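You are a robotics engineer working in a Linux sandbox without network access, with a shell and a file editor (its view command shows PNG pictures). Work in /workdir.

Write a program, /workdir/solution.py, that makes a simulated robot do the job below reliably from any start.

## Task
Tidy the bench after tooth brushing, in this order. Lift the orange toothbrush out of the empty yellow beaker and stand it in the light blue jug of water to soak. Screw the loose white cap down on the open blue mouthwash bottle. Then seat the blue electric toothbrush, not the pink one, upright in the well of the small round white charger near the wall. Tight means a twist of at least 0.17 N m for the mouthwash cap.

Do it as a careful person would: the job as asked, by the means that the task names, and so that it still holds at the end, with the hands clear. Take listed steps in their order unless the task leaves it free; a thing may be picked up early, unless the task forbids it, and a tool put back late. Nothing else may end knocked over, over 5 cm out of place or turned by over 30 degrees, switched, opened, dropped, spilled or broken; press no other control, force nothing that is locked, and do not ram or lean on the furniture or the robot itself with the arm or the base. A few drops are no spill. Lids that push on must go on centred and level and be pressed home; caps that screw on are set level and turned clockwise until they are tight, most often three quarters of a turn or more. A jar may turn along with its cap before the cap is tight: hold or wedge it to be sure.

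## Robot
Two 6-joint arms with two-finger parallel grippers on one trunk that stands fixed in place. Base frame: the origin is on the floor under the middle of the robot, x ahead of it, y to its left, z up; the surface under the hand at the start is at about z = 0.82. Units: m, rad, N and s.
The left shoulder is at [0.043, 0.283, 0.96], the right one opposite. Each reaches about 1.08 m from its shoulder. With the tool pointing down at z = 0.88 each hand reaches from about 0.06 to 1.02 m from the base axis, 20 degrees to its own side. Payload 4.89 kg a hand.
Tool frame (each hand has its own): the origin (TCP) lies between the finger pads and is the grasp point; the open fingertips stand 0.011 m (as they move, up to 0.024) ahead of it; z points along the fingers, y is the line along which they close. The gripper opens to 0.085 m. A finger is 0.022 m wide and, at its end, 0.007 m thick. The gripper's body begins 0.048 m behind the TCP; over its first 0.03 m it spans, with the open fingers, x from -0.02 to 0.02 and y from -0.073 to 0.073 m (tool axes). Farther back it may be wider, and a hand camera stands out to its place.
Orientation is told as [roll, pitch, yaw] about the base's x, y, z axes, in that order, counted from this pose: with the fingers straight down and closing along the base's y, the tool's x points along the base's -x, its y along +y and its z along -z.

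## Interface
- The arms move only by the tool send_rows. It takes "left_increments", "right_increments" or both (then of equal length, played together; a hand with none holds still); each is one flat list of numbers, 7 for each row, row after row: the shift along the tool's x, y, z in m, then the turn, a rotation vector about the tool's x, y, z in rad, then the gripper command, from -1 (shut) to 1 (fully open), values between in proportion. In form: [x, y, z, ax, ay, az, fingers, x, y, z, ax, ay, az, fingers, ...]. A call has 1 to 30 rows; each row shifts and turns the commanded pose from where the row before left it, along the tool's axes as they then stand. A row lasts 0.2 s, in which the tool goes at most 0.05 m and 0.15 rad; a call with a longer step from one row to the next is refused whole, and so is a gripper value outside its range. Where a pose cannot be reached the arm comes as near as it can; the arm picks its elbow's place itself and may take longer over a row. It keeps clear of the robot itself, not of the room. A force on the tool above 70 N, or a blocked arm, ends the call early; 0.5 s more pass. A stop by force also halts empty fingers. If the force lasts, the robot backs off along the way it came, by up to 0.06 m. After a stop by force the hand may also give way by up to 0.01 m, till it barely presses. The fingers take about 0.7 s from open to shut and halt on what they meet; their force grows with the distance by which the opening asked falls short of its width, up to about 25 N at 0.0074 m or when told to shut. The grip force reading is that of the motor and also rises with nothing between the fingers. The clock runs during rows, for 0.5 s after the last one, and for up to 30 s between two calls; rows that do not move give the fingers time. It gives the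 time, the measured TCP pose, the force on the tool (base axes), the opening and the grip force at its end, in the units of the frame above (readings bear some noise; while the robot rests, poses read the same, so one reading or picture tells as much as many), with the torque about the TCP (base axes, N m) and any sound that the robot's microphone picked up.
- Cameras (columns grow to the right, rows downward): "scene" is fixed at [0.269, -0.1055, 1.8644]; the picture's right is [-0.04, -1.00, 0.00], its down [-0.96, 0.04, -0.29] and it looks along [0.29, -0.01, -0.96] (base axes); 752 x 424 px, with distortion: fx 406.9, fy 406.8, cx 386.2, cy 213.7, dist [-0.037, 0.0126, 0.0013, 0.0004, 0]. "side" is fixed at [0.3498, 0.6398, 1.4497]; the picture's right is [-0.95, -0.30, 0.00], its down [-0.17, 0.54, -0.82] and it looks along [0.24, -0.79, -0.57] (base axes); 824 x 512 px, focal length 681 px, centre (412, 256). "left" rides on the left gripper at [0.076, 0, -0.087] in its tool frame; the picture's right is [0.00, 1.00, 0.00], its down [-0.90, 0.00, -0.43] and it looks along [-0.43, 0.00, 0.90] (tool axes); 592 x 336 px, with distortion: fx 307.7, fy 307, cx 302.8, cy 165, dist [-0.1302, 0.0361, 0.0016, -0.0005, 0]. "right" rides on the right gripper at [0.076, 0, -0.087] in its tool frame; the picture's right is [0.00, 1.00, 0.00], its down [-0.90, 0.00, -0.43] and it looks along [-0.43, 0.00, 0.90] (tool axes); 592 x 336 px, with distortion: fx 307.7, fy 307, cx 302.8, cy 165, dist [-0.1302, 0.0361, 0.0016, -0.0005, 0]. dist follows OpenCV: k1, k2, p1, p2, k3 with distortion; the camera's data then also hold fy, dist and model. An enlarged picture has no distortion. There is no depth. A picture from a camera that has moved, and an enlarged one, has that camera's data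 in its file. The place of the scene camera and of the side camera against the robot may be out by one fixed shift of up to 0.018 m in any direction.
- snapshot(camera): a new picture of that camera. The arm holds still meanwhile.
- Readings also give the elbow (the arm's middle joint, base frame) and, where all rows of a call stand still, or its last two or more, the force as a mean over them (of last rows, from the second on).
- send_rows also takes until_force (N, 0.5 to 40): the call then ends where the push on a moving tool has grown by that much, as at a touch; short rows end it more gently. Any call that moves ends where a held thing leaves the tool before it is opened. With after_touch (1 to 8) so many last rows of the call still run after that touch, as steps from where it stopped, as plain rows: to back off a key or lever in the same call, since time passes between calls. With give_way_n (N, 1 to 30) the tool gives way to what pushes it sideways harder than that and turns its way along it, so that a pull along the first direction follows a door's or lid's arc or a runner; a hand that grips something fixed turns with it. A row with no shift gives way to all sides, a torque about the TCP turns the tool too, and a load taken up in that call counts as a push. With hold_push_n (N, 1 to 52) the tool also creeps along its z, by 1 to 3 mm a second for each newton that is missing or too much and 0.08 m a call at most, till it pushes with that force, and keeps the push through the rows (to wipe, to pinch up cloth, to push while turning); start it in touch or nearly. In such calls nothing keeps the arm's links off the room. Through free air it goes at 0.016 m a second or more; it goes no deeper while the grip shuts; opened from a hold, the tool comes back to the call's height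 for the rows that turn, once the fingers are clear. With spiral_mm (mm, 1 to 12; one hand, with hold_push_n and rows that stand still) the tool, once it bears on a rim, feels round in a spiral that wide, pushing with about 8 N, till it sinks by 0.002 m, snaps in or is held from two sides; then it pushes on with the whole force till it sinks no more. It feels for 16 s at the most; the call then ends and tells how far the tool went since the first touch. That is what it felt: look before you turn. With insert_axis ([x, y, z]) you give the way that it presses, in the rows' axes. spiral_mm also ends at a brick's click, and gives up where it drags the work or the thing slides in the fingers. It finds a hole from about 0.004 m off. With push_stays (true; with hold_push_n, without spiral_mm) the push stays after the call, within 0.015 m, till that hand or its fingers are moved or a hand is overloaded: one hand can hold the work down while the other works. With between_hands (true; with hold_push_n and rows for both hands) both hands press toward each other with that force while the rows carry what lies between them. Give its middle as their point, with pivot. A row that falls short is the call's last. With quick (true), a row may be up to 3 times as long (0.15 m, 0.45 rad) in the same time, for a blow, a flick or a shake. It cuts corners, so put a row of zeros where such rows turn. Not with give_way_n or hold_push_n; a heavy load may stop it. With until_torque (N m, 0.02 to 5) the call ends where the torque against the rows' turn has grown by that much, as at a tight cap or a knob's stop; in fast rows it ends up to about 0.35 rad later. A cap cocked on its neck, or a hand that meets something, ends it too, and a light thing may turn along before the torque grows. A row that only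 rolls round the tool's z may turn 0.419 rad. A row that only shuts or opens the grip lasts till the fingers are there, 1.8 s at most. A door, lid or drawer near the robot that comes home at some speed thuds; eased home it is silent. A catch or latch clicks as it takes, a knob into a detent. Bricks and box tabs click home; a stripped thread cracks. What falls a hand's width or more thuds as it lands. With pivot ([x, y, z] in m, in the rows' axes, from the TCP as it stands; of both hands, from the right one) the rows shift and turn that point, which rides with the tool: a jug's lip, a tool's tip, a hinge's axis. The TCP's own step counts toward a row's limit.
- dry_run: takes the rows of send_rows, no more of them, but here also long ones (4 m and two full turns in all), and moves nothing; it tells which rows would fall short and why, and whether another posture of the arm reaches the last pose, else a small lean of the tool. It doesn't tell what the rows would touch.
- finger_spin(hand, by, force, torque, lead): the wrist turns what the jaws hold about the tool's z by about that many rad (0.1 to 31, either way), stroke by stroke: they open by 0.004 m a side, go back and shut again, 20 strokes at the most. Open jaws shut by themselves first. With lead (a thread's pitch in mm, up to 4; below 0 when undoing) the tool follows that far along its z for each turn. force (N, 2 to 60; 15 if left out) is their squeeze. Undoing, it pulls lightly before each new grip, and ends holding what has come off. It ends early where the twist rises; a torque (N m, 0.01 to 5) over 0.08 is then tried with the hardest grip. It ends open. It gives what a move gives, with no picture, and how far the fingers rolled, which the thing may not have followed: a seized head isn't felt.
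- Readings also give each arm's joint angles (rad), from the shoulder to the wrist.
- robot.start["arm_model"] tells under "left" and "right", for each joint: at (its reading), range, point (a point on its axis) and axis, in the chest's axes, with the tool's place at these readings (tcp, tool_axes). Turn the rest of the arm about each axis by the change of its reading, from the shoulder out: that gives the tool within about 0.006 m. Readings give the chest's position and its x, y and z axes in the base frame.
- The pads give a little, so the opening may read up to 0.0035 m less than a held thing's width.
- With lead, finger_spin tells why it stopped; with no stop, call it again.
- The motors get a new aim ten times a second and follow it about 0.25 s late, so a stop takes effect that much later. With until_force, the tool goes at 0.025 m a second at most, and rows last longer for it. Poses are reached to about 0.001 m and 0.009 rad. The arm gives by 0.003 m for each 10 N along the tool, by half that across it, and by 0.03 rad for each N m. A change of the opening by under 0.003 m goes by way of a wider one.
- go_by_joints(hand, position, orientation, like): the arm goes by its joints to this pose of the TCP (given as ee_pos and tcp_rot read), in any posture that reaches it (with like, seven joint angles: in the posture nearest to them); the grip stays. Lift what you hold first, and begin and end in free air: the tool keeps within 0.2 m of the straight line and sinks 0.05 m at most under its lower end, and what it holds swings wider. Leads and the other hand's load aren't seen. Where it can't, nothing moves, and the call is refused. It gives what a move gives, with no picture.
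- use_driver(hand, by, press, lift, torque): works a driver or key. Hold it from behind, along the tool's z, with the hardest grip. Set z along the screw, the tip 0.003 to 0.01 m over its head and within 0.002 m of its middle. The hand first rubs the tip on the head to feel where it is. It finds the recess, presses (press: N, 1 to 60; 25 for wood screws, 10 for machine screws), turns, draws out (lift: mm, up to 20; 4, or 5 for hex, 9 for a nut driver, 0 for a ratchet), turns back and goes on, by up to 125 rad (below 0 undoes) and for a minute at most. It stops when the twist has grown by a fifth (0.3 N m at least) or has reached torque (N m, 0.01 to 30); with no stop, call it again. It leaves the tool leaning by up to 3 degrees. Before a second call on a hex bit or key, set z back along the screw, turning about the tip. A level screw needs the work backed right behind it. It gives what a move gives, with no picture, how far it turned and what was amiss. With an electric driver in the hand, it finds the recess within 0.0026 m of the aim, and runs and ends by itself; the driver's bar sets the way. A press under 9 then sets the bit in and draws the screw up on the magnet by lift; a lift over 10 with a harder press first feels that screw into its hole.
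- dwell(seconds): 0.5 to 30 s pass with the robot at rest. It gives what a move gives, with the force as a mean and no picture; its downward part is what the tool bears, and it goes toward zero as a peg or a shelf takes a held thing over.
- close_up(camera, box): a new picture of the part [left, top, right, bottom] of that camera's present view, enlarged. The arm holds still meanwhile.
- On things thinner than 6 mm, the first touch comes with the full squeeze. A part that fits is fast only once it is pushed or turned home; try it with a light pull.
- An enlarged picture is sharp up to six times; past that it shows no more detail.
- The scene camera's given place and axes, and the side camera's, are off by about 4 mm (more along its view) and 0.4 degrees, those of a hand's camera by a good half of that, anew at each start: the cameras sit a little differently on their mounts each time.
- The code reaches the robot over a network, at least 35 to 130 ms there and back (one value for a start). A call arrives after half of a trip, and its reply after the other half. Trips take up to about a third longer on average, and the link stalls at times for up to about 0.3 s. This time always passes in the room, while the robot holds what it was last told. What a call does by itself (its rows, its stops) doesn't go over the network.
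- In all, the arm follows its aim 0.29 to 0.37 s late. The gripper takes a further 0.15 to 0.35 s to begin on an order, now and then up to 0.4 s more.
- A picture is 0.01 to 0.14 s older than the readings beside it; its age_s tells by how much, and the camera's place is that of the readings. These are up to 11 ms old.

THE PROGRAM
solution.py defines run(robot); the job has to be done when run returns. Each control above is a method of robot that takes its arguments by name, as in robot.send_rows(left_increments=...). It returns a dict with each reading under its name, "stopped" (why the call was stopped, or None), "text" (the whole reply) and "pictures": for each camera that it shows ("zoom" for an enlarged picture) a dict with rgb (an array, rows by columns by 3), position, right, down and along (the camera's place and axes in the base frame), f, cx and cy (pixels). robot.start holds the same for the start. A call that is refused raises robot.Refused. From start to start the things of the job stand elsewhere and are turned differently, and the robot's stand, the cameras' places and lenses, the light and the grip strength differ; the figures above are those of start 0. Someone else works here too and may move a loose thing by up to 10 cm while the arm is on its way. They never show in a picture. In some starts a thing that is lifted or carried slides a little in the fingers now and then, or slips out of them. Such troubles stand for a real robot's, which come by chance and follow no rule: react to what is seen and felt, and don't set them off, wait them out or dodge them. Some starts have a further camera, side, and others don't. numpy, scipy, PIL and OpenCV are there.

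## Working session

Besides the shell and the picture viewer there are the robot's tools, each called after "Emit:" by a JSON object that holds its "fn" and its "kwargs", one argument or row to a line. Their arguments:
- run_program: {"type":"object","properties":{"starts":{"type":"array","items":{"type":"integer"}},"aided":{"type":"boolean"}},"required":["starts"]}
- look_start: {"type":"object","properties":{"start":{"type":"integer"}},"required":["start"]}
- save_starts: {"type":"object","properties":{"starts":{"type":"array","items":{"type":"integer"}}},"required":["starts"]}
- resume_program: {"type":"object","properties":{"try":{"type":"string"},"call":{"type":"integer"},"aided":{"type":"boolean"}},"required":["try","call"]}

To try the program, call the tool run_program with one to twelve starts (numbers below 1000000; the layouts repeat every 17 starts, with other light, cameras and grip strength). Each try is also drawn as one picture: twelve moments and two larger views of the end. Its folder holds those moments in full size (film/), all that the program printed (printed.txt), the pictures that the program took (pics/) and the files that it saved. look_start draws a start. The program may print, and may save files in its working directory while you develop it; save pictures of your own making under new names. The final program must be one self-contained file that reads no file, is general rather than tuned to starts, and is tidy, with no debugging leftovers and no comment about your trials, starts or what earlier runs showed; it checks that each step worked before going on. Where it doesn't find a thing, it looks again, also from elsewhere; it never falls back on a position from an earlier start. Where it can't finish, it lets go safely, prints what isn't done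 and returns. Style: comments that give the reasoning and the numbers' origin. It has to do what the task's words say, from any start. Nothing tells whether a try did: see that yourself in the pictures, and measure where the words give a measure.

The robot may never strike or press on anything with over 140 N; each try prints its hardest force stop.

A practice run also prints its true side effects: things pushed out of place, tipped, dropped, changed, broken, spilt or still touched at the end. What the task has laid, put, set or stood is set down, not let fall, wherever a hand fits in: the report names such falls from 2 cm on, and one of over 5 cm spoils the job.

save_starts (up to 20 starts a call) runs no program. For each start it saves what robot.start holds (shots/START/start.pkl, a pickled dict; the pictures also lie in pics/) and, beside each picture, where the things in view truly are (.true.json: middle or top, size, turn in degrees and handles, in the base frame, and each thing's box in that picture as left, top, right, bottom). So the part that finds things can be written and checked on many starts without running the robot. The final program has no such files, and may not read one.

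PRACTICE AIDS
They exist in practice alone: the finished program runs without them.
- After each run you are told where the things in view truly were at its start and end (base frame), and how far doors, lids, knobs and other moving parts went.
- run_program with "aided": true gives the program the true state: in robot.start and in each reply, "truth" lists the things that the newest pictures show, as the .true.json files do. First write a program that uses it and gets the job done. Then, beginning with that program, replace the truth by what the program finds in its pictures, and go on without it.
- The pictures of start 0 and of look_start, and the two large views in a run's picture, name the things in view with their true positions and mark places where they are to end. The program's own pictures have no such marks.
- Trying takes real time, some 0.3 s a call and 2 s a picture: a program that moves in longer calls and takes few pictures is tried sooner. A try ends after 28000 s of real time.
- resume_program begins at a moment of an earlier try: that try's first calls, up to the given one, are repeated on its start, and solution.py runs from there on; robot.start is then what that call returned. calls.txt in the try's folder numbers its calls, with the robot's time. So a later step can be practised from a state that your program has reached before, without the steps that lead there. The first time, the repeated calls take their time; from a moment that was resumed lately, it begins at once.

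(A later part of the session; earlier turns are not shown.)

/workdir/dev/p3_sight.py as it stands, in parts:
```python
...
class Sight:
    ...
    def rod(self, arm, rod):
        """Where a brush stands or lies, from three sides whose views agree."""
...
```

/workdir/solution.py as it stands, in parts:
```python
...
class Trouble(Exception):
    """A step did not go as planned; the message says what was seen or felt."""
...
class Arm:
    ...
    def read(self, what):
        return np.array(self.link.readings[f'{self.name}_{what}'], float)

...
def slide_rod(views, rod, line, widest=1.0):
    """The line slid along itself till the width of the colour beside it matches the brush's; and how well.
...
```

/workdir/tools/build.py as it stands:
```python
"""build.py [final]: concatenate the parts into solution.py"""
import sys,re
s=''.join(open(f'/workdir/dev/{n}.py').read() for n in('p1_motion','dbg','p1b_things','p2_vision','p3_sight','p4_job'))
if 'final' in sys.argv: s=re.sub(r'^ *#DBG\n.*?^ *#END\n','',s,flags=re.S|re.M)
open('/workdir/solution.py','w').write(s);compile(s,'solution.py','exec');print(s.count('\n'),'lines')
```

```bash
cd /workdir; sed -n 861,1200p solution.py
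```

```text
        here, near = (ndimage.map_coordinates(image, cells, order=0, cval=np.nan) for image in (heights, highest))
        agree += np.fmin(np.abs(here - points[:, 2]), np.abs(near - points[:, 2])) < 0.007
        doubt += np.isfinite(here) & (near < points[:, 2] - 0.012)
    return np.vstack(clusters(points[(agree >= 3) & (agree > doubt)], 0.006, 30))


def bench_tint(views):
    """The bench's colour in this camera and light. It fills the brighter part of a survey picture."""
    def brighter(pixels):
        return np.median(pixels[pixels.sum(1) >= np.percentile(pixels.sum(1), 60)], 0)
    pixels = np.vstack([view.rgb[view.clear > 0][::7] for view in views])
    # Where the lit bench is overexposed, its hue is true only in the shade and its level only in the weakest channel.
    hue = brighter(pixels[pixels.max(1) < CLIPPED])
    return hue * (brighter(pixels) / hue).max()


def overlay(views, grid, images):
    """The mean of the images as laid on a plane: what is on that plane comes out sharp.

    Where only one of many views sees a cell, the mean there is toned down.
    """
    seen = sum(view.on(grid, view.clear) for view in views)
    total = sum(view.on(grid, image * view.clear) for view, image in zip(views, images))
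    return total / np.maximum(seen, min(len(views), 3))


def share_of(views, colour, spot):
    """How much of what lies within 0.01 m of the spot has the colour."""
    return overlay(views, Grid(spot, 0.01, 0.002), [view.shows(colour) for view in views]).mean()


def bare_places(views):
    """Places 0.03 m apart, within easy reach, with nothing but bench for 0.035 m around; the map misses flat things."""
    grid, likeness = Grid([0.56, 0, BENCH], (0.21, 0.51), 0.005), []
    for view in views:
        # The arms' shadows darken the bench by up to a third, but leave its hue.
        logs = np.log((blur(view.rgb, 1.5) + 1) / view.arm.tint)
        likeness.append(np.float32((np.abs(logs.mean(2)) < 0.5) & (np.ptp(logs, axis=2) < 0.15)))
    bare = ndimage.minimum_filter(overlay(views, grid, likeness), 15, mode='constant') > 0.7
    return grid.point(*6 * np.argwhere(bare[::6, ::6]).T)


def face(view, disc):
    """An image in which the disc is lighter than what surrounds it."""
    return view.shows(disc.colour) if disc.shade == 'colour' else view.grey * (1 if disc.shade == 'light' else -1)


def find_discs(views, disc, middle, extent):
    """The places within `extent` of `middle` where the disc fits, the best first.

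    The score is the share of its outline along which the picture's slope points to
    the centre, so it does not depend on the light; the colour inside weighs it.
    """
    cells = 8                                           # to the radius
    grid = Grid([*middle[:2], disc.height], np.add(extent, disc.radius), disc.radius / cells)
    colours, slopes, seen = [view.shows(disc.colour) for view in views], 0, 0
    for view, colour in zip(views, colours):
        pixel = np.linalg.norm(view.position - [*middle[:2], disc.height]) / view.lens[0, 0]
        image = blur(face(view, disc), max(0.4, grid.cell / pixel / 3))
        slope = np.array(np.gradient(blur(view.on(grid, image), 0.8)))
        # Where a white thing should be, anything coloured is just in the way.
        weight = cv2.erode(view.on(grid, view.clear * (1 if disc.colour else colour)), np.ones((3, 3), np.uint8))
        slopes, seen = slopes + weight * slope / np.sqrt(np.sum(slope ** 2, 0) + 0.015 ** 2), seen + weight
    slopes /= np.maximum(seen, min(len(views), 3))
    offsets = np.mgrid[-cells - 2:cells + 3, -cells - 2:cells + 3].astype(np.float32)
    radii = np.hypot(*offsets) + 1e-6
    ring = np.exp(-(radii - cells) ** 2)
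    score = -sum(cv2.filter2D(slope, -1, ring * offset / radii / ring.sum(), borderType=cv2.BORDER_CONSTANT)
                 for slope, offset in zip(slopes, offsets))
    score *= (2 * blur(overlay(views, grid, colours), cells / 2)).clip(0, 1)
    spots = []
    while len(spots) < 12 and score.max() > 0.3:
        row, column, _ = peak(score)
        spots.append(grid.point(row, column))
        cv2.circle(score, (int(column), int(row)), 2 * cells, 0, -1)
    return spots


def edges(view, image, starts, ends):
    """Where the image falls most steeply on each line from start to end; hidden lines are left out."""
    shares = np.linspace(0, 1, 61)
    pixels = view.pixels(starts[:, None] + (ends - starts)[:, None] * shares[:, None])
    profile, clear = (ndimage.map_coordinates(layer, pixels[..., ::-1].transpose(2, 0, 1), order=1)
                      for layer in (image, view.clear))
    fall = -ndimage.gaussian_filter1d(profile, 2, axis=1, order=1, mode='nearest')
    # The middle of the steepest stretch is steadier than its one steepest step.
    nearby = np.abs(np.arange(len(shares)) - fall.argmax(1)[:, None]) <= 6
    weight = (fall - 0.6 * fall.max(1, keepdims=True)).clip(0) * nearby + 1e-12
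    share = weight @ shares / weight.sum(1)
    return (starts + (ends - starts) * share[:, None])[(clear.min(1) > 0.99) & (fall.max(1) > 0.002)]


def fit_disc(view, disc, spot):
    """The disc's centre from its edge in an enlarged picture; None unless that edge is a true circle."""
    spokes = turn(UP, np.linspace(0, 2 * np.pi, 90, endpoint=False)) @ [disc.radius, 0, 0]
    rim = edges(view, blur(face(view, disc), 1), spot + 0.8 * spokes, spot + 1.2 * spokes)[:, :2]
    if len(rim) < 33:
        return None
    fit = least_squares(lambda c: (np.linalg.norm(rim - c[:2], axis=1) - c[2]) / disc.radius,
                        [*spot[:2], disc.radius], loss='cauchy', f_scale=0.015)
    if np.sum(np.abs(fit.fun) < 0.025) < 33 or abs(fit.x[2] / disc.radius - 1) > 0.12:
        return None
    return np.array([*fit.x[:2], spot[2]])


def find_cap(views, points):
    """The top of the cap whichever way up it lies, if there is a lump that is low, small and white."""
    high = points[:, 2] > BENCH + 0.04
    low = points[~high]
    # The cap gives some 1300 points, and they spread 0.007 m beyond its edge.
    for lump in clusters(low[KDTree(points[high, :2]).query(low[:, :2])[0] > 0.008], 0.006, 850):
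        middle, top = np.median(lump, 0), np.percentile(lump[:, 2], 90)
        radius = np.percentile(np.hypot(*(lump - middle)[:, :2].T), 90)
        if radius < CAP.radius + 0.011 and share_of(views, None, middle) > 0.9:
            return [np.array([*middle[:2], min(CAP.height, ON_SIDE, key=lambda height: abs(height + 0.003 - top))])]
    return []


def rib_heading(view, spot):
    """The way that the ribs run on a cap that lies on its side, or None if none show."""
    plan = blur(view.on(Grid(spot, 0.007, 0.0002), view.grey), 1)
    down, across = np.gradient(plan)
    # Squared as complex numbers, the slopes on both flanks of a rib add up.
    squares = (across + 1j * down) ** 2
    return np.angle(-squares.sum()) / 2 if abs(squares.sum()) > 0.6 * np.abs(squares).sum() else None


def crossing(views, points):
    """Where the lines of sight to the points meet, and by how much they miss it."""
    aside = [np.eye(3) - np.outer(*[unit(point - view.position)] * 2) for view, point in zip(views, points)]
    spot = np.linalg.solve(sum(aside), sum(a @ point for a, point in zip(aside, points)))
    return spot, max(np.linalg.norm(a @ (spot - point)) for a, point in zip(aside, points))


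class Line(NamedTuple):
    """Where a brush is: its foot, and the direction from its top to its foot."""
    foot: np.ndarray
    axis: np.ndarray

    def at(self, along):
        return self.foot - np.multiply.outer(along, self.axis)

    def balls(self, rod):
        return beads(*self.at([rod.radius, rod.length - rod.radius]), rod.radius, 0.012)

    def seen_from(self, pose):
        """The same line in the frame of a tool at that pose."""
        return Line((self.foot - pose[:3]) @ tool_axes(pose), self.axis @ tool_axes(pose))

    def placed(self, pose):
        """The way back: from the tool's frame to the base's."""
        return Line(pose[:3] + tool_axes(pose) @ self.foot, tool_axes(pose) @ self.axis)


def find_rod(views, rod, middle, extent, cell, shun=()):
    """Roughly where the brush is, either way round, or None; it is not sought within the posts to `shun`.

    The cells that have its colour in nearly all views make up its body.
    """
    images = [np.dstack([view.shows(rod.colour) * view.clear, view.clear]) for view in views]
    points = []
    for height in np.arange(BENCH, BENCH + 0.21, cell):
        grid = Grid([*middle[:2], height], extent, cell)
        coloured, seen = cv2.split(sum(view.on(grid, image) for view, image in zip(views, images)))
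        points.append(grid.point(*np.nonzero(coloured > 0.72 * np.maximum(seen, 3))))
    points = np.vstack(points)
    if len(points) and shun:
        points = points[gap_to_posts(dots(points), shun) > 0.01]
    # A white patch or key parts the colour; cells of 0.012 m bridge such gaps.
    for own in clusters(points, 0.012, 30)[:5]:
        centre = own.mean(0)
        axes = np.linalg.svd(own - centre, full_matrices=False)[2]
        along, aside = (own - centre) @ axes[0], (own - centre) @ axes[2]
        ends = np.percentile(along, [0.2, 99.8])
        if 0.035 < np.ptp(ends) < 0.26 and aside.std() < 0.6 * rod.radius + 0.002:
            return Line(centre + (np.mean(ends) + np.mean(rod.coloured)) * axes[0], axes[0])
    return None


def mid_plane(view, colour, radius, a, b, reach):
    """The normal of the plane from the camera through the middle of a coloured rod, or None.

    The rod is sought within `reach` of the line from a to b. Both its edges are
    blurred alike, so its middle is truer than either.
    """
    cell, across = 0.0005, unit(np.cross(b - a, a - view.position))
    grid = Grid((a + b) / 2, (reach + 3 * radius, np.linalg.norm(b - a) / 2), cell, across, unit(b - a))
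    shares, sigma = np.linspace(0, 1, 40), 0.8 * radius / cell
    rows = np.round(shares * (grid.size[1] - 1)).astype(int)
    clear = ndimage.minimum_filter1d(view.on(grid, view.clear)[rows], int(2.8 * radius / cell), axis=1)
    # Closing along the rod mends the notch that a white key or patch cuts into its colour.
    plan = ndimage.grey_closing(view.on(grid, view.shows(colour.paled)), (int(0.025 / cell), 1))[rows]
    # 1 on the middle of a band as wide as the rod, 0 on a wide patch of the colour.
    ridge = -ndimage.gaussian_filter1d(plan, sigma, order=2) * sigma ** 2 / 0.46
    columns = grid.size[0] // 2 + np.arange(-int(reach / cell), int(reach / cell) + 1)
    lines = columns[:, None, None] * (1 - shares) + columns[:, None] * shares
    cells = np.broadcast_arrays(np.arange(len(rows)), lines)
    total = ndimage.map_coordinates(ridge.clip(0) * clear, cells, order=1).sum(-1)
    best = np.unravel_index(np.argmax(total), total.shape)
    if total.max() < 0.15 * len(rows) or min(best) == 0 or max(best) == len(columns) - 1:
        return None
    # That ridge is broad; the colour's centroid in each row is sharper.
    own = plan * (np.abs(np.arange(grid.size[0]) - lines[best][:, None]) < 1.4 * radius / cell)
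    middles = own @ np.arange(grid.size[0]) / (own.sum(1) + 1e-9)
    sound = (own.sum(1) > 0.5 * radius / cell) * clear[np.arange(len(rows)), lines[best].astype(int)]
    ends = least_squares(lambda e: sound * (e[0] * (1 - shares) + e[1] * shares - middles),
                         columns[list(best)], loss='cauchy').x
    return unit(np.cross(*(grid.point(rows[[0, -1]], ends) - view.position)))


def slide_rod(views, rod, line, widest=1.0):
    """The line slid along itself till the width of the colour beside it matches the brush's; and how well.

    With a small `widest` only the colour's ends count, which look the same from all sides.
    """
    cell, gain = 0.001, 0
    stations, middle = np.arange(-0.02, rod.length + 0.02, cell), line.at(rod.length / 2)
    widths = np.interp(stations, *zip(*rod.widths), left=0, right=0)
    for view in views:
        # Seen aslant, each cross-section is an ellipse that spills over the stations beside it.
        sights = line.at(stations) - view.position
        slant = np.abs(sights @ line.axis) / np.linalg.norm(np.cross(sights, line.axis), axis=1) + 1e-6
        model = np.sqrt((widths ** 2 - (2 * (stations[:, None] - stations) / slant) ** 2).clip(0, widest ** 2)).max(1)
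        across = np.cross(line.axis, unit(line.at(np.mean(rod.coloured)) - view.position))
        grid = Grid(middle, (rod.length / 2 + 0.1, 1.6 * rod.radius), cell, -line.axis, unit(across))
        width = (cell * np.sum(view.on(grid, view.shows(rod.colour.paled)) > 0.5, 0)).clip(max=model.max())
        weight = view.on(grid, view.clear).min(0) * (across @ across)    # a view square on tells most
        gain = gain + 2 * np.correlate(weight * width, model) - np.correlate(weight, model ** 2)
    return line._replace(foot=line.at(cell * (np.argmax(gain) - len(gain) // 2))), gain.max()


def fit_rod(views, rod, line, reach):
    """Where the planes through the brush from several cameras meet; None if they do not."""
    ends, eyes = line.at(rod.coloured), np.array([view.position for view in views])
    normals = [mid_plane(view, rod.colour, rod.radius, *ends, reach) for view in views]
    if any(normal is None for normal in normals):
        return None
    normals, aside = np.array(normals), np.linalg.svd(line.axis[None])[2][1:]
    misses = np.sum(normals * eyes, 1)[:, None] - normals @ ends.T
    shifts, _, rank, _ = np.linalg.lstsq(normals @ aside.T, misses, rcond=0.2)
    ends, miss = ends + shifts.T @ aside, np.abs(normals @ aside.T @ shifts - misses).max()
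    if rank < 2 or miss > 0.002:
        return None
    axis = unit(ends[0] - ends[1])
    return Line(ends[0] + rod.coloured[0] * axis, axis)


def locate_rod(views, rod, middle, shun):
    """Where the brush is, from three views of the place; None if they do not agree."""
    line = find_rod(views, rod, middle, 0.16, 0.003, shun)
    line = line and fit_rod(views, rod, line, 0.025)
    if line is None:
        return None
    ways = [line, Line(line.at(sum(rod.coloured)), -line.axis)]
    # A brush that stands up at all stands on its foot; one that lies may point either way.
    line, _ = max((slide_rod(views, rod, way) for way in ways if way.axis[2] < 0.7), key=lambda fit: fit[1])
    return fit_rod(views, rod, line, 0.008)


# ---------------------------------------------------------------------------
# Looking
# ---------------------------------------------------------------------------
HEADINGS = deg(np.arange(-180, 180, 15))


class Sight:
    """Takes the cameras where they see, and keeps the room's map up to date."""

    def __init__(self, link, room, arms):
        self.link, self.room, self.arms = link, room, arms
        self.spots = {}             # for each thing, where it may be, the likeliest first
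        self.bare = None            # places where a thing could be laid down
        self.top = MOUTH            # what the top of the bottle looks like

    def picture(self, arm, spot=None, extent=None):
        """A picture from where the arm stands, enlarged on `extent` around `spot` if that is given."""
        box, balls = None, np.vstack([arm.balls, arm.other.balls])
        if spot is not None:
            lens, eye = self.link.robot.start['pictures'][arm.name], arm.to_base(CAMERA_AT)
            balls = balls[np.linalg.norm(balls[:, :3] - eye, axis=1) < np.linalg.norm(spot - eye)]
            local = (spot - eye) @ camera_axes(arm.pose)
            flat = local[:2] / local[2]
            middle = [lens['cx'], lens['cy']] + lens['f'] * flat * (1 + lens['dist'][0] * flat @ flat)
            size = np.array(lens['rgb'].shape[1::-1])
            # Enlarging shows no more detail past six times.
            half = size * max(1.15 * lens['f'] * extent / local[2] / size[1], 1 / 12)
            if half[1] < size[1] / 2.5:
                middle = middle.clip(half, size - half)
                box = np.round([*(middle - half), *(middle + half)]).astype(int).tolist()
        if box:
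            picture = self.link.call('close_up', camera=arm.name, box=box)['pictures']['zoom']
        else:
            picture = self.link.call('snapshot', camera=arm.name)['pictures'][arm.name]
        return View(picture, arm, balls)

    # ----- the whole bench -----
    def sweep(self, arm):
        """Two rows of views over the arm's half of the bench, and two with the hand turned."""
        def shot(x, y, z, yaw, slant):
            arm.travel(view_pose(np.array([x, y * arm.side, z]), 0, deg(yaw), deg(slant)))
            return self.picture(arm)
        arm.other.park()
        arm.park()
        # From 0.5 m up, a row over the front of the bench and one over its middle see all
        # of it, up to the wall. Steps of 0.08 m keep neighbours alike enough to match.
        stations = np.arange(0.48, -0.01, -0.08)
        front = [shot(0.3, y, 1.33, 0, 22) for y in stations]
        back = [shot(0.58, y, 1.33, 0, 33) for y in stations[::-1]]
        turned = [shot(0.45, y, 1.28, yaw * arm.side, 15) for y, yaw in ((0.4, -70), (0.15, 70))]
        return front, back, turned

    def survey(self):
        """Look over the whole bench, find the things roughly, and map the rest."""
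        views, points = [], []
        for arm in self.arms[::-1]:
            front, back, turned = self.sweep(arm)
            if arm.tint is None:
                arm.tint, arm.mount = bench_tint(front), calibrate(front[1::2] + turned)
            views += front[::2] + back[::2] + turned
            points += [surface_points(front), surface_points(back)]
        points = np.vstack(points)
        self.room.reset(points)
        self.bare = bare_places(views)

        def solid(disc, spot):      # a true disc has points at its own height, and few above
            heights = points[np.hypot(*(points - spot)[:, :2].T) < disc.radius + 0.008, 2] - spot[2]
            return np.sum(np.abs(heights) < 0.007) > max(50, np.sum(heights > 0.02))

        def discs(disc):
            return [spot for spot in find_discs(views, disc, *whole) if solid(disc, spot)][:3]
        whole = np.array([0.65, 0.0]), (0.45, 0.7)
        # The bottle shows its mouth, or a cap that has been left or has fallen on it; below that it is blue.
        for self.top in (MOUTH, SHUT_CAP, PERCHED_CAP):
            tops = [spot for spot in discs(self.top) if share_of(views, MOUTH.colour, spot - 0.06 * UP) > 0.3]
            if tops:
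                break
        caps = find_cap(views, points) + discs(CAP) if self.top is MOUTH else []
        for disc, spots in ((self.top, tops), (CAP, caps), (JUG, discs(JUG)), (WELL, discs(WELL))):
            self.spots[disc.name] = spots
            if spots:
```

```bash
cd /workdir; sed -n 1201,1420p solution.py; grep -n "def dock_brush" -A 28 solution.py
```

```text
                self.room.stand(disc, spots[0])
        for rod in (ORANGE, ELECTRIC):
            line = find_rod(views, rod, *whole, 0.004, self.blue_things())
            self.spots[rod.name] = [line.at(np.mean(rod.coloured))] if line else []
        self.room.chart()

    def blue_things(self):
        """The posts of the things whose colour is near that of the electric brush."""
        return [post for disc in (JUG, MOUTH) for post in self.room.posts.get(disc.name, [])[:1]]

    def known(self, thing):
        if not self.spots.get(thing.name):
            raise Trouble(f'the {thing.name} is not to be seen')
        return self.spots[thing.name][0]

    def nearest_arm(self, thing):
        return self.arms[int(self.known(thing)[1] < 0)]

    # ----- one thing -----
    def approach(self, arm, thing, spot, radius, distance, wish):
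        """Aim the camera at the spot from about that distance, with a clear view of `radius` around it.

        `wish` scores the lines of sight: 1 outweighs a narrow place, or a view that is half hidden.
        """
        arm.asked = FULL_OPEN
        choices = np.array(list(itertools.product(distance + np.array([0, 0.06, 0.13, 0.22]), HEADINGS,
                                                  deg([4, 14, 24, 34, 44, 56, 68]))))
        poses = np.array([view_pose(spot, *choice) for choice in choices])
        gaps = arm.gaps(poses)
        ranges, poses, gaps = (part[gaps > ENOUGH] for part in (choices[:, :1], poses, gaps))
        sights = camera_axes(poses)[:, :, 2]
        rim = spot + turn(UP, HEADINGS[::4]) @ [radius, 0, 0]
        rays = np.linspace(rim, (spot - ranges * sights)[:, None], 50, axis=2)[:, :, 5:-7]
        rays = np.concatenate([rays, np.zeros_like(rays[..., :1])], -1)
        hidden = np.minimum(self.room.gap(rays, (thing.name, 'bench')), gap_to_balls(rays, arm.other.balls)) < NARROW
        scores = wish(sights) - 2 * hidden.mean(1) + 20 * gaps.clip(max=0.03) - 1.5 * (ranges[:, 0] - distance)
        scores -= (0.03 * np.abs(wrap(poses[:, 3] - arm.pose[3]))
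                   + 0.1 * np.linalg.norm(poses[:, :3] - arm.pose[:3], axis=1))
        # A mere look is not worth a narrow passage.
        arm.travel_to_best(poses, scores, narrow=0.012)

    @staticmethod
    def new_side(spot, slant, earlier):
        """The wish for a view slanted so many degrees off plumb, and well away from the earlier ones."""
        def wish(sights):
            between = [np.arccos((sights @ unit(spot - view.position)).clip(-1, 1)) for view in earlier]
            return (-0.4 * np.abs(np.arccos(-sights[:, 2]) - deg(slant))
                    - sum(3 * (deg(1.3 * slant) - angle).clip(0) for angle in between))
        return wish

    def spot_disc(self, arm, disc, guess):
        """The disc as seen from where the arm stands: the view, and its centre or None.

        It is first sought where it was, then as far off as someone may have moved it.
        """
        disc = disc._replace(height=guess[2])
        for extent in (0.012, 0.115):
            view = self.picture(arm, guess, disc.radius + extent)
            for spot in find_discs([view], disc, guess, extent)[:2]:
                if extent > 0.1 or apart(spot, guess) > 0.008:
                    view = self.picture(arm, spot, disc.radius + 0.012)
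                centre = fit_disc(view, disc, spot)
                if centre is not None:
                    return view, centre
        return view, None

    def disc(self, arm, disc):
        """The disc's centre, from two enlarged pictures taken from different sides."""
        for rank, guess in enumerate(self.spots.get(disc.name, [])):
            tried, sightings = [], []
            for _ in range(2 if rank else 4):
                self.approach(arm, disc, guess, disc.radius, 0.2 + 2 * disc.radius,
                              self.new_side(guess, 8 if disc is JUG else 20, tried))
                view, centre = self.spot_disc(arm, disc, guess)
                tried.append(view)
                if centre is None:
                    continue
                for other_view, other_centre in sightings:
                    spot, miss = crossing([other_view, view], [other_centre, centre])
                    if miss < 0.001 + disc.radius / 30 and abs(spot[2] - disc.height) < 0.003 + disc.radius / 4:
                        return self.note(disc, spot)
                sightings.append((view, centre))
                guess = centre
        raise Trouble(f'the {disc.name} is not to be seen')

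    def note(self, disc, spot):
        self.spots[disc.name] = [spot]
        self.room.stand(disc, spot)
        return spot

    def disc_moved(self, arm, disc, tried):
        """Whether the disc has left its place, or None if the hand does not see it; the view joins `tried`."""
        known = self.known(disc)
        view, centre = self.spot_disc(arm, disc, known)
        tried.append(view)
        if centre is None:
            return None
        # One slanting view is good to about 2 mm.
        moved = apart(centre, known) > 0.003 + disc.radius / 10
        if moved:
            self.note(disc, centre)
        return moved

    def other_sees_moved(self, arm, disc):
        """The same for the other hand, which looks past this one, if need be from three sides."""
        known, tried, moved = self.known(disc), [], None
        while moved is None and len(tried) < 3:
            self.approach(arm.other, disc, known, disc.radius, 0.25, self.new_side(known, 25, tried))
            moved = self.disc_moved(arm.other, disc, tried)
        return moved

    def cap_axis(self, arm):
        """The heading of the axis of a cap that lies on its side."""
        spot, tried = self.known(CAP), []
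        for slant in (4, 20, 20):
            self.approach(arm, CAP, spot, CAP.radius, 0.23, self.new_side(spot, slant, tried))
            tried.append(self.picture(arm, spot, 2 * CAP.radius))
            yaw = rib_heading(tried[-1], spot)
            if yaw is not None:
                return yaw
        raise Trouble('the ribs of the fallen cap do not show')

    def cap_is_hollow(self, arm):
        """Whether the cap shows its inside from above."""
        spot = self.known(CAP)
        self.approach(arm, CAP, spot, CAP.radius, 0.23, self.new_side(spot, 4, []))
        view = self.picture(arm, spot, 2 * CAP.radius)
        for guess in find_discs([view], CUP, spot, 0.012)[:1]:
            centre = fit_disc(view, CUP, guess)
            # The cap's shadow has a dark round edge too, but well off its middle.
            if centre is not None and apart(centre, spot) < 0.005:
                self.note(CAP, centre)
                return True
        return False

    def rod_stays(self, arm, rod, line):
        """Whether the brush is still where it was. If the hand about to grip it doubts that, the other looks too."""
        ends = line.at(rod.coloured)

        def confirms(view):
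            normal = mid_plane(view, rod.colour, rod.radius, *ends, 0.008)
            return (normal is not None and np.abs((ends - view.position) @ normal).max() < 0.004
                    and np.linalg.norm(slide_rod([view], rod, line)[0].foot - line.foot) < 0.01)
        own = self.picture(arm)
        if confirms(own):
            return True
        self.approach(arm.other, rod, ends.mean(0), 0.02, 0.3, self.new_side(ends.mean(0), 40, [own]))
        stays = confirms(self.picture(arm.other))
        arm.other.park()
        return stays

    def rod(self, arm, rod):
        """Where a brush stands or lies, from three sides whose views agree."""
        guess, views = self.known(rod), []
        while len(views) < 6:
            self.approach(arm, rod, guess + 0.02 * UP, 0.005, 0.28, self.new_side(guess, 40, views[-3:]))
            views.append(self.picture(arm))
            for pair in itertools.combinations(views[-4:-1], 2):
                line = locate_rod([*pair, views[-1]], rod, guess, self.blue_things())
                if line:
                    return self.note_rod(rod, line)
        raise Trouble(f'the {rod.name} is not to be seen')

    def note_rod(self, rod, line):
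        self.spots[rod.name] = [line.at(np.mean(rod.coloured))]
        self.room.lay(rod, line)
        self.room.chart()
        return line

    def rim_shows(self, arm, disc, rod):
        """Whether the brush's colour shows inside the disc's rim, seen from above."""
        rim = self.known(disc)
        self.approach(arm, disc, rim, disc.radius, 0.3, self.new_side(rim, 4, []))
        view, grid = self.picture(arm, rim, disc.radius + 0.02), Grid(rim, disc.radius, 0.001)
        inside = np.linalg.norm(grid.point(*np.indices(grid.size)) - rim, axis=2) < disc.radius
        area = np.sum(view.on(grid, view.shows(rod.colour.paled))[inside]) * grid.cell ** 2
        return area > np.pi * rod.radius ** 2 / 2       # even end on, it shows twice as much

    def rod_at_hand(self, arm, rod, line):
        """Where a brush is that should be on `line`, at the hand: it can slide and pivot between the pads.

        The hand's own camera looks along those pads and cannot tell, so the other hand looks from the side.
        """
        closing, middle, own, tried = arm.axes[:, 1], line.at(np.mean(rod.coloured)), self.picture(arm), []
        for _ in range(3):
            self.approach(arm.other, rod, middle, 0.02, 0.3,
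                          lambda sights: 1.5 * np.abs(sights @ closing) + self.new_side(middle, 20, tried)(sights))
            tried.append(self.picture(arm.other, middle, 0.13))
            for pivot in deg([0, 25, -25, 50, -50]):
                axis = turn(closing, pivot) @ line.axis
                found = fit_rod([own, tried[-1]], rod, Line(line.at(rod.grip) + rod.grip * axis, axis), 0.045)
                # Whatever else has the colour does not pass between the pads.
                if found and np.linalg.norm(np.cross(found.foot - line.at(rod.grip), found.axis)) < 0.018:
                    found = slide_rod(tried[-1:], rod, found, rod.radius / 2)[0]
                    return found
        raise Trouble(f'the {rod.name} is not to be seen at the hand')


# ---------------------------------------------------------------------------
# The job
# ---------------------------------------------------------------------------
HOVER = 0.07            # a brush waits this far over a rim, so that its foot and the rim can be seen
JUG_DEPTH, WELL_DEPTH = 0.146, 0.026
BOTTLE_RADIUS = 0.022
CAP_WIDTHS = 0.025, 0.033
FLAT, SIDE = BENCH + 0.009, BENCH + CAP.radius           # the cap's middle as it stands or lies
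TIP = deg(45)           # the hand tips the cap by pitching from this far one way to this far the other
OVER_CAP = 0.011        # the TCP over the cap's top: the pads then cover 13 of its 18 mm
# Side holds on the bottle as (height, pitch): camera underneath, or on top. Both
# keep the hand just off the bench and its pads below the bottle's shoulder.
HOLDS = ((BENCH + 0.053, deg(58)), (BENCH + 0.05, deg(-70)))
OPEN = 0.012            # the gap of an open place; with the fingertips at the bench none is much wider
STROKE = 5              # steps of HEADINGS, 75 degrees: more would swing the hand into the other
PROOF = 0.2             # N m; the job asks for 0.17, and the wrists read to about 0.03
TIGHT = 0.23            # the twist at which a stroke ends, since it eases a little at rest


def side_holds(spot):
    """Each side hold from each heading. The bottle's axis lies 0.01 m ahead of the TCP, where the pads are."""
    return np.array([make_pose([*spot[:2], height] - 0.01 * np.sign(pitch) * heading(yaw), yaw, pitch)
1659:    def dock_brush(self):
1660-        def off_well(line):
1661-            return np.inf if self.well is None else np.linalg.norm(np.cross(self.well - line.foot, line.axis))
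1662-
1663-        def seated(line):
1664-            # The well leaves the handle 3 mm of play, and the charger is loose: it can
1665-            # shift a little, and it leans by several degrees if it stands on its cord.
1666-            return off_well(line) < 0.008 and -line.axis[2] > np.cos(deg(10))
1667-        arm = self.sight.nearest_arm(ELECTRIC)
1668-        arm.other.park()
1669-        line = self.sight.rod(arm, ELECTRIC)
1670-        if seated(line):
1671-            return
1672-        if off_well(line) < WELL.radius:                # it sticks in the well
1673-            self.sight.note(WELL, self.well)
1674-        else:
1675-            self.well = self.sight.disc(arm, WELL)
1676-        line = self.stand_brush(arm, ELECTRIC, line, WELL, WELL_DEPTH)
1677-        self.well = self.sight.known(WELL)
1678-        if not seated(self.sight.rod_at_hand(arm, ELECTRIC, line)):
1679-            raise Trouble('the electric toothbrush does not stand upright in the well')
1680-
1681-    # ----- the cap -----
1682-    def stroke_gaps(self, turner, spot, skip=(), **options):
1683-        """For each heading, the least gap in a stroke on the cap that begins there."""
1684-        poses, skip = top_grips(spot, SHUT_CAP.height), ('bottle', 'cap', *skip)
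1685-        gaps = np.minimum(*(turner.gaps(raised(poses, by), 0.04, skip, **options) for by in (0, 0.06)))
1686-        # A stroke must not cross the wrist's stop, where the last joint's angle jumps.
1687-        roll = turner.linkage.solve(poses)[0][:, 5]
```

```bash
cd /workdir; ls runs | tail -5; grep -rh "  touch " runs/*/dbg.txt runs/*/*/dbg.txt runs/*/printed.txt 2>/dev/null | awk '{printf "%.4f %.4f\n", $2, $4}' | sort -n | column -c 160
```

```text
039_start533
039_start550
040_start513
040_start515
041_start515bash: column: command not found
```

```bash
cd /workdir; find runs -name "dbg.txt" | wc -l; grep -rh "  touch " runs --include=dbg.txt --include=printed.txt 2>/dev/null | awk '{printf "%.4f/%.4f\n", $2, $4}' | sort -n | paste -sd' ' | fold -w 160
```

```text
90
-0.0154/0.0000 -0.0131/0.0000 -0.0129/-0.0004 -0.0123/0.0000 -0.0123/0.0000 -0.0122/0.0000 -0.0120/0.0000 -0.0120/0.0000 -0.0120/0.0000 -0.0119/0.0000 -0.0118/0
.0000 -0.0118/0.0000 -0.0118/0.0000 -0.0117/0.0000 -0.0117/0.0000 -0.0117/0.0000 -0.0117/0.0000 -0.0117/0.0000 -0.0116/0.0000 -0.0115/0.0000 -0.0115/0.0000 -0.0
115/0.0000 -0.0115/0.0000 -0.0114/0.0000 -0.0114/0.0000 -0.0114/0.0000 -0.0113/0.0000 -0.0113/0.0000 -0.0113/0.0000 -0.0112/0.0000 -0.0112/0.0000 -0.0111/0.0000
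 -0.0110/0.0000 -0.0109/0.0000 -0.0086/0.0000 -0.0036/0.0116 -0.0029/0.0113 -0.0020/0.0112 -0.0020/0.0115 -0.0008/0.0115 -0.0007/0.0113 -0.0006/0.0112 -0.0005/0
.0111 -0.0005/0.0113 -0.0005/0.0115 -0.0005/0.0115 -0.0004/0.0116 -0.0003/0.0109 -0.0003/0.0115 -0.0002/0.0113 -0.0002/0.0114 -0.0002/0.0117 -0.0001/0.0114 -0.0
001/0.0114 -0.0000/0.0113 0.0001/0.0114 0.0001/0.0116 0.0002/0.0113 0.0002/0.0115 0.0002/0.0115 0.0003/0.0114 0.0003/0.0115 0.0004/0.0111 0.0005/0.0112 0.0006/0
.0115 0.0007/0.0116 0.0008/0.0112 0.0014/0.0114 0.0062/0.0115
```

```bash
cd /workdir; grep -n -B3 -A8 "found = slide_rod" dev/p3_sight.py
```

```text
299-                found = fit_rod([own, tried[-1]], rod, Line(line.at(rod.grip) + rod.grip * axis, axis), 0.045)
300-                # Whatever else has the colour does not pass between the pads.
301-                if found and np.linalg.norm(np.cross(found.foot - line.at(rod.grip), found.axis)) < 0.018:
302:                    found = slide_rod(tried[-1:], rod, found, rod.radius / 2)[0]
303-                    #DBG
304-                    print('  held', rod.name, 'foot moved', (found.foot - line.foot) * 1000, 'turned', np.degrees(angle_about(closing, line.axis, found.axis)).round(1), 'mid', found.at(rod.length / 2), truth(rod.name))
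305-                    #END
306-                    return found
307-        raise Trouble(f'the {rod.name} is not to be seen at the hand')
```

```bash
cd /workdir; python3 - <<'E'
p='dev/p3_sight.py'
s=open(p).read()
i=s.index("                    found = slide_rod(tried[-1:]")
j=s.index("        raise Trouble(f'the {rod.name} is not to be seen at the hand')")
s=s[:i]+"                    return slide_rod(tried[-1:], rod, found, rod.radius / 2)[0]\n"+s[j:]
open(p,'w').write(s)
E
python3 tools/build.py final; python3 /tmp/unused.py; diff solution.py dev/final_v3.py; cp solution.py dev/final_v4.py; python3 -m py_compile solution.py && echo ok; grep -n -i -E "truth|dbg|open\(|pickle|start ?[0-9]|trial" solution.py
```

```text
1923 lines
undefined set()
1394c1394,1395
<                     return slide_rod(tried[-1:], rod, found, rod.radius / 2)[0]
---
>                     found = slide_rod(tried[-1:], rod, found, rod.radius / 2)[0]
>                     return found
ok
```

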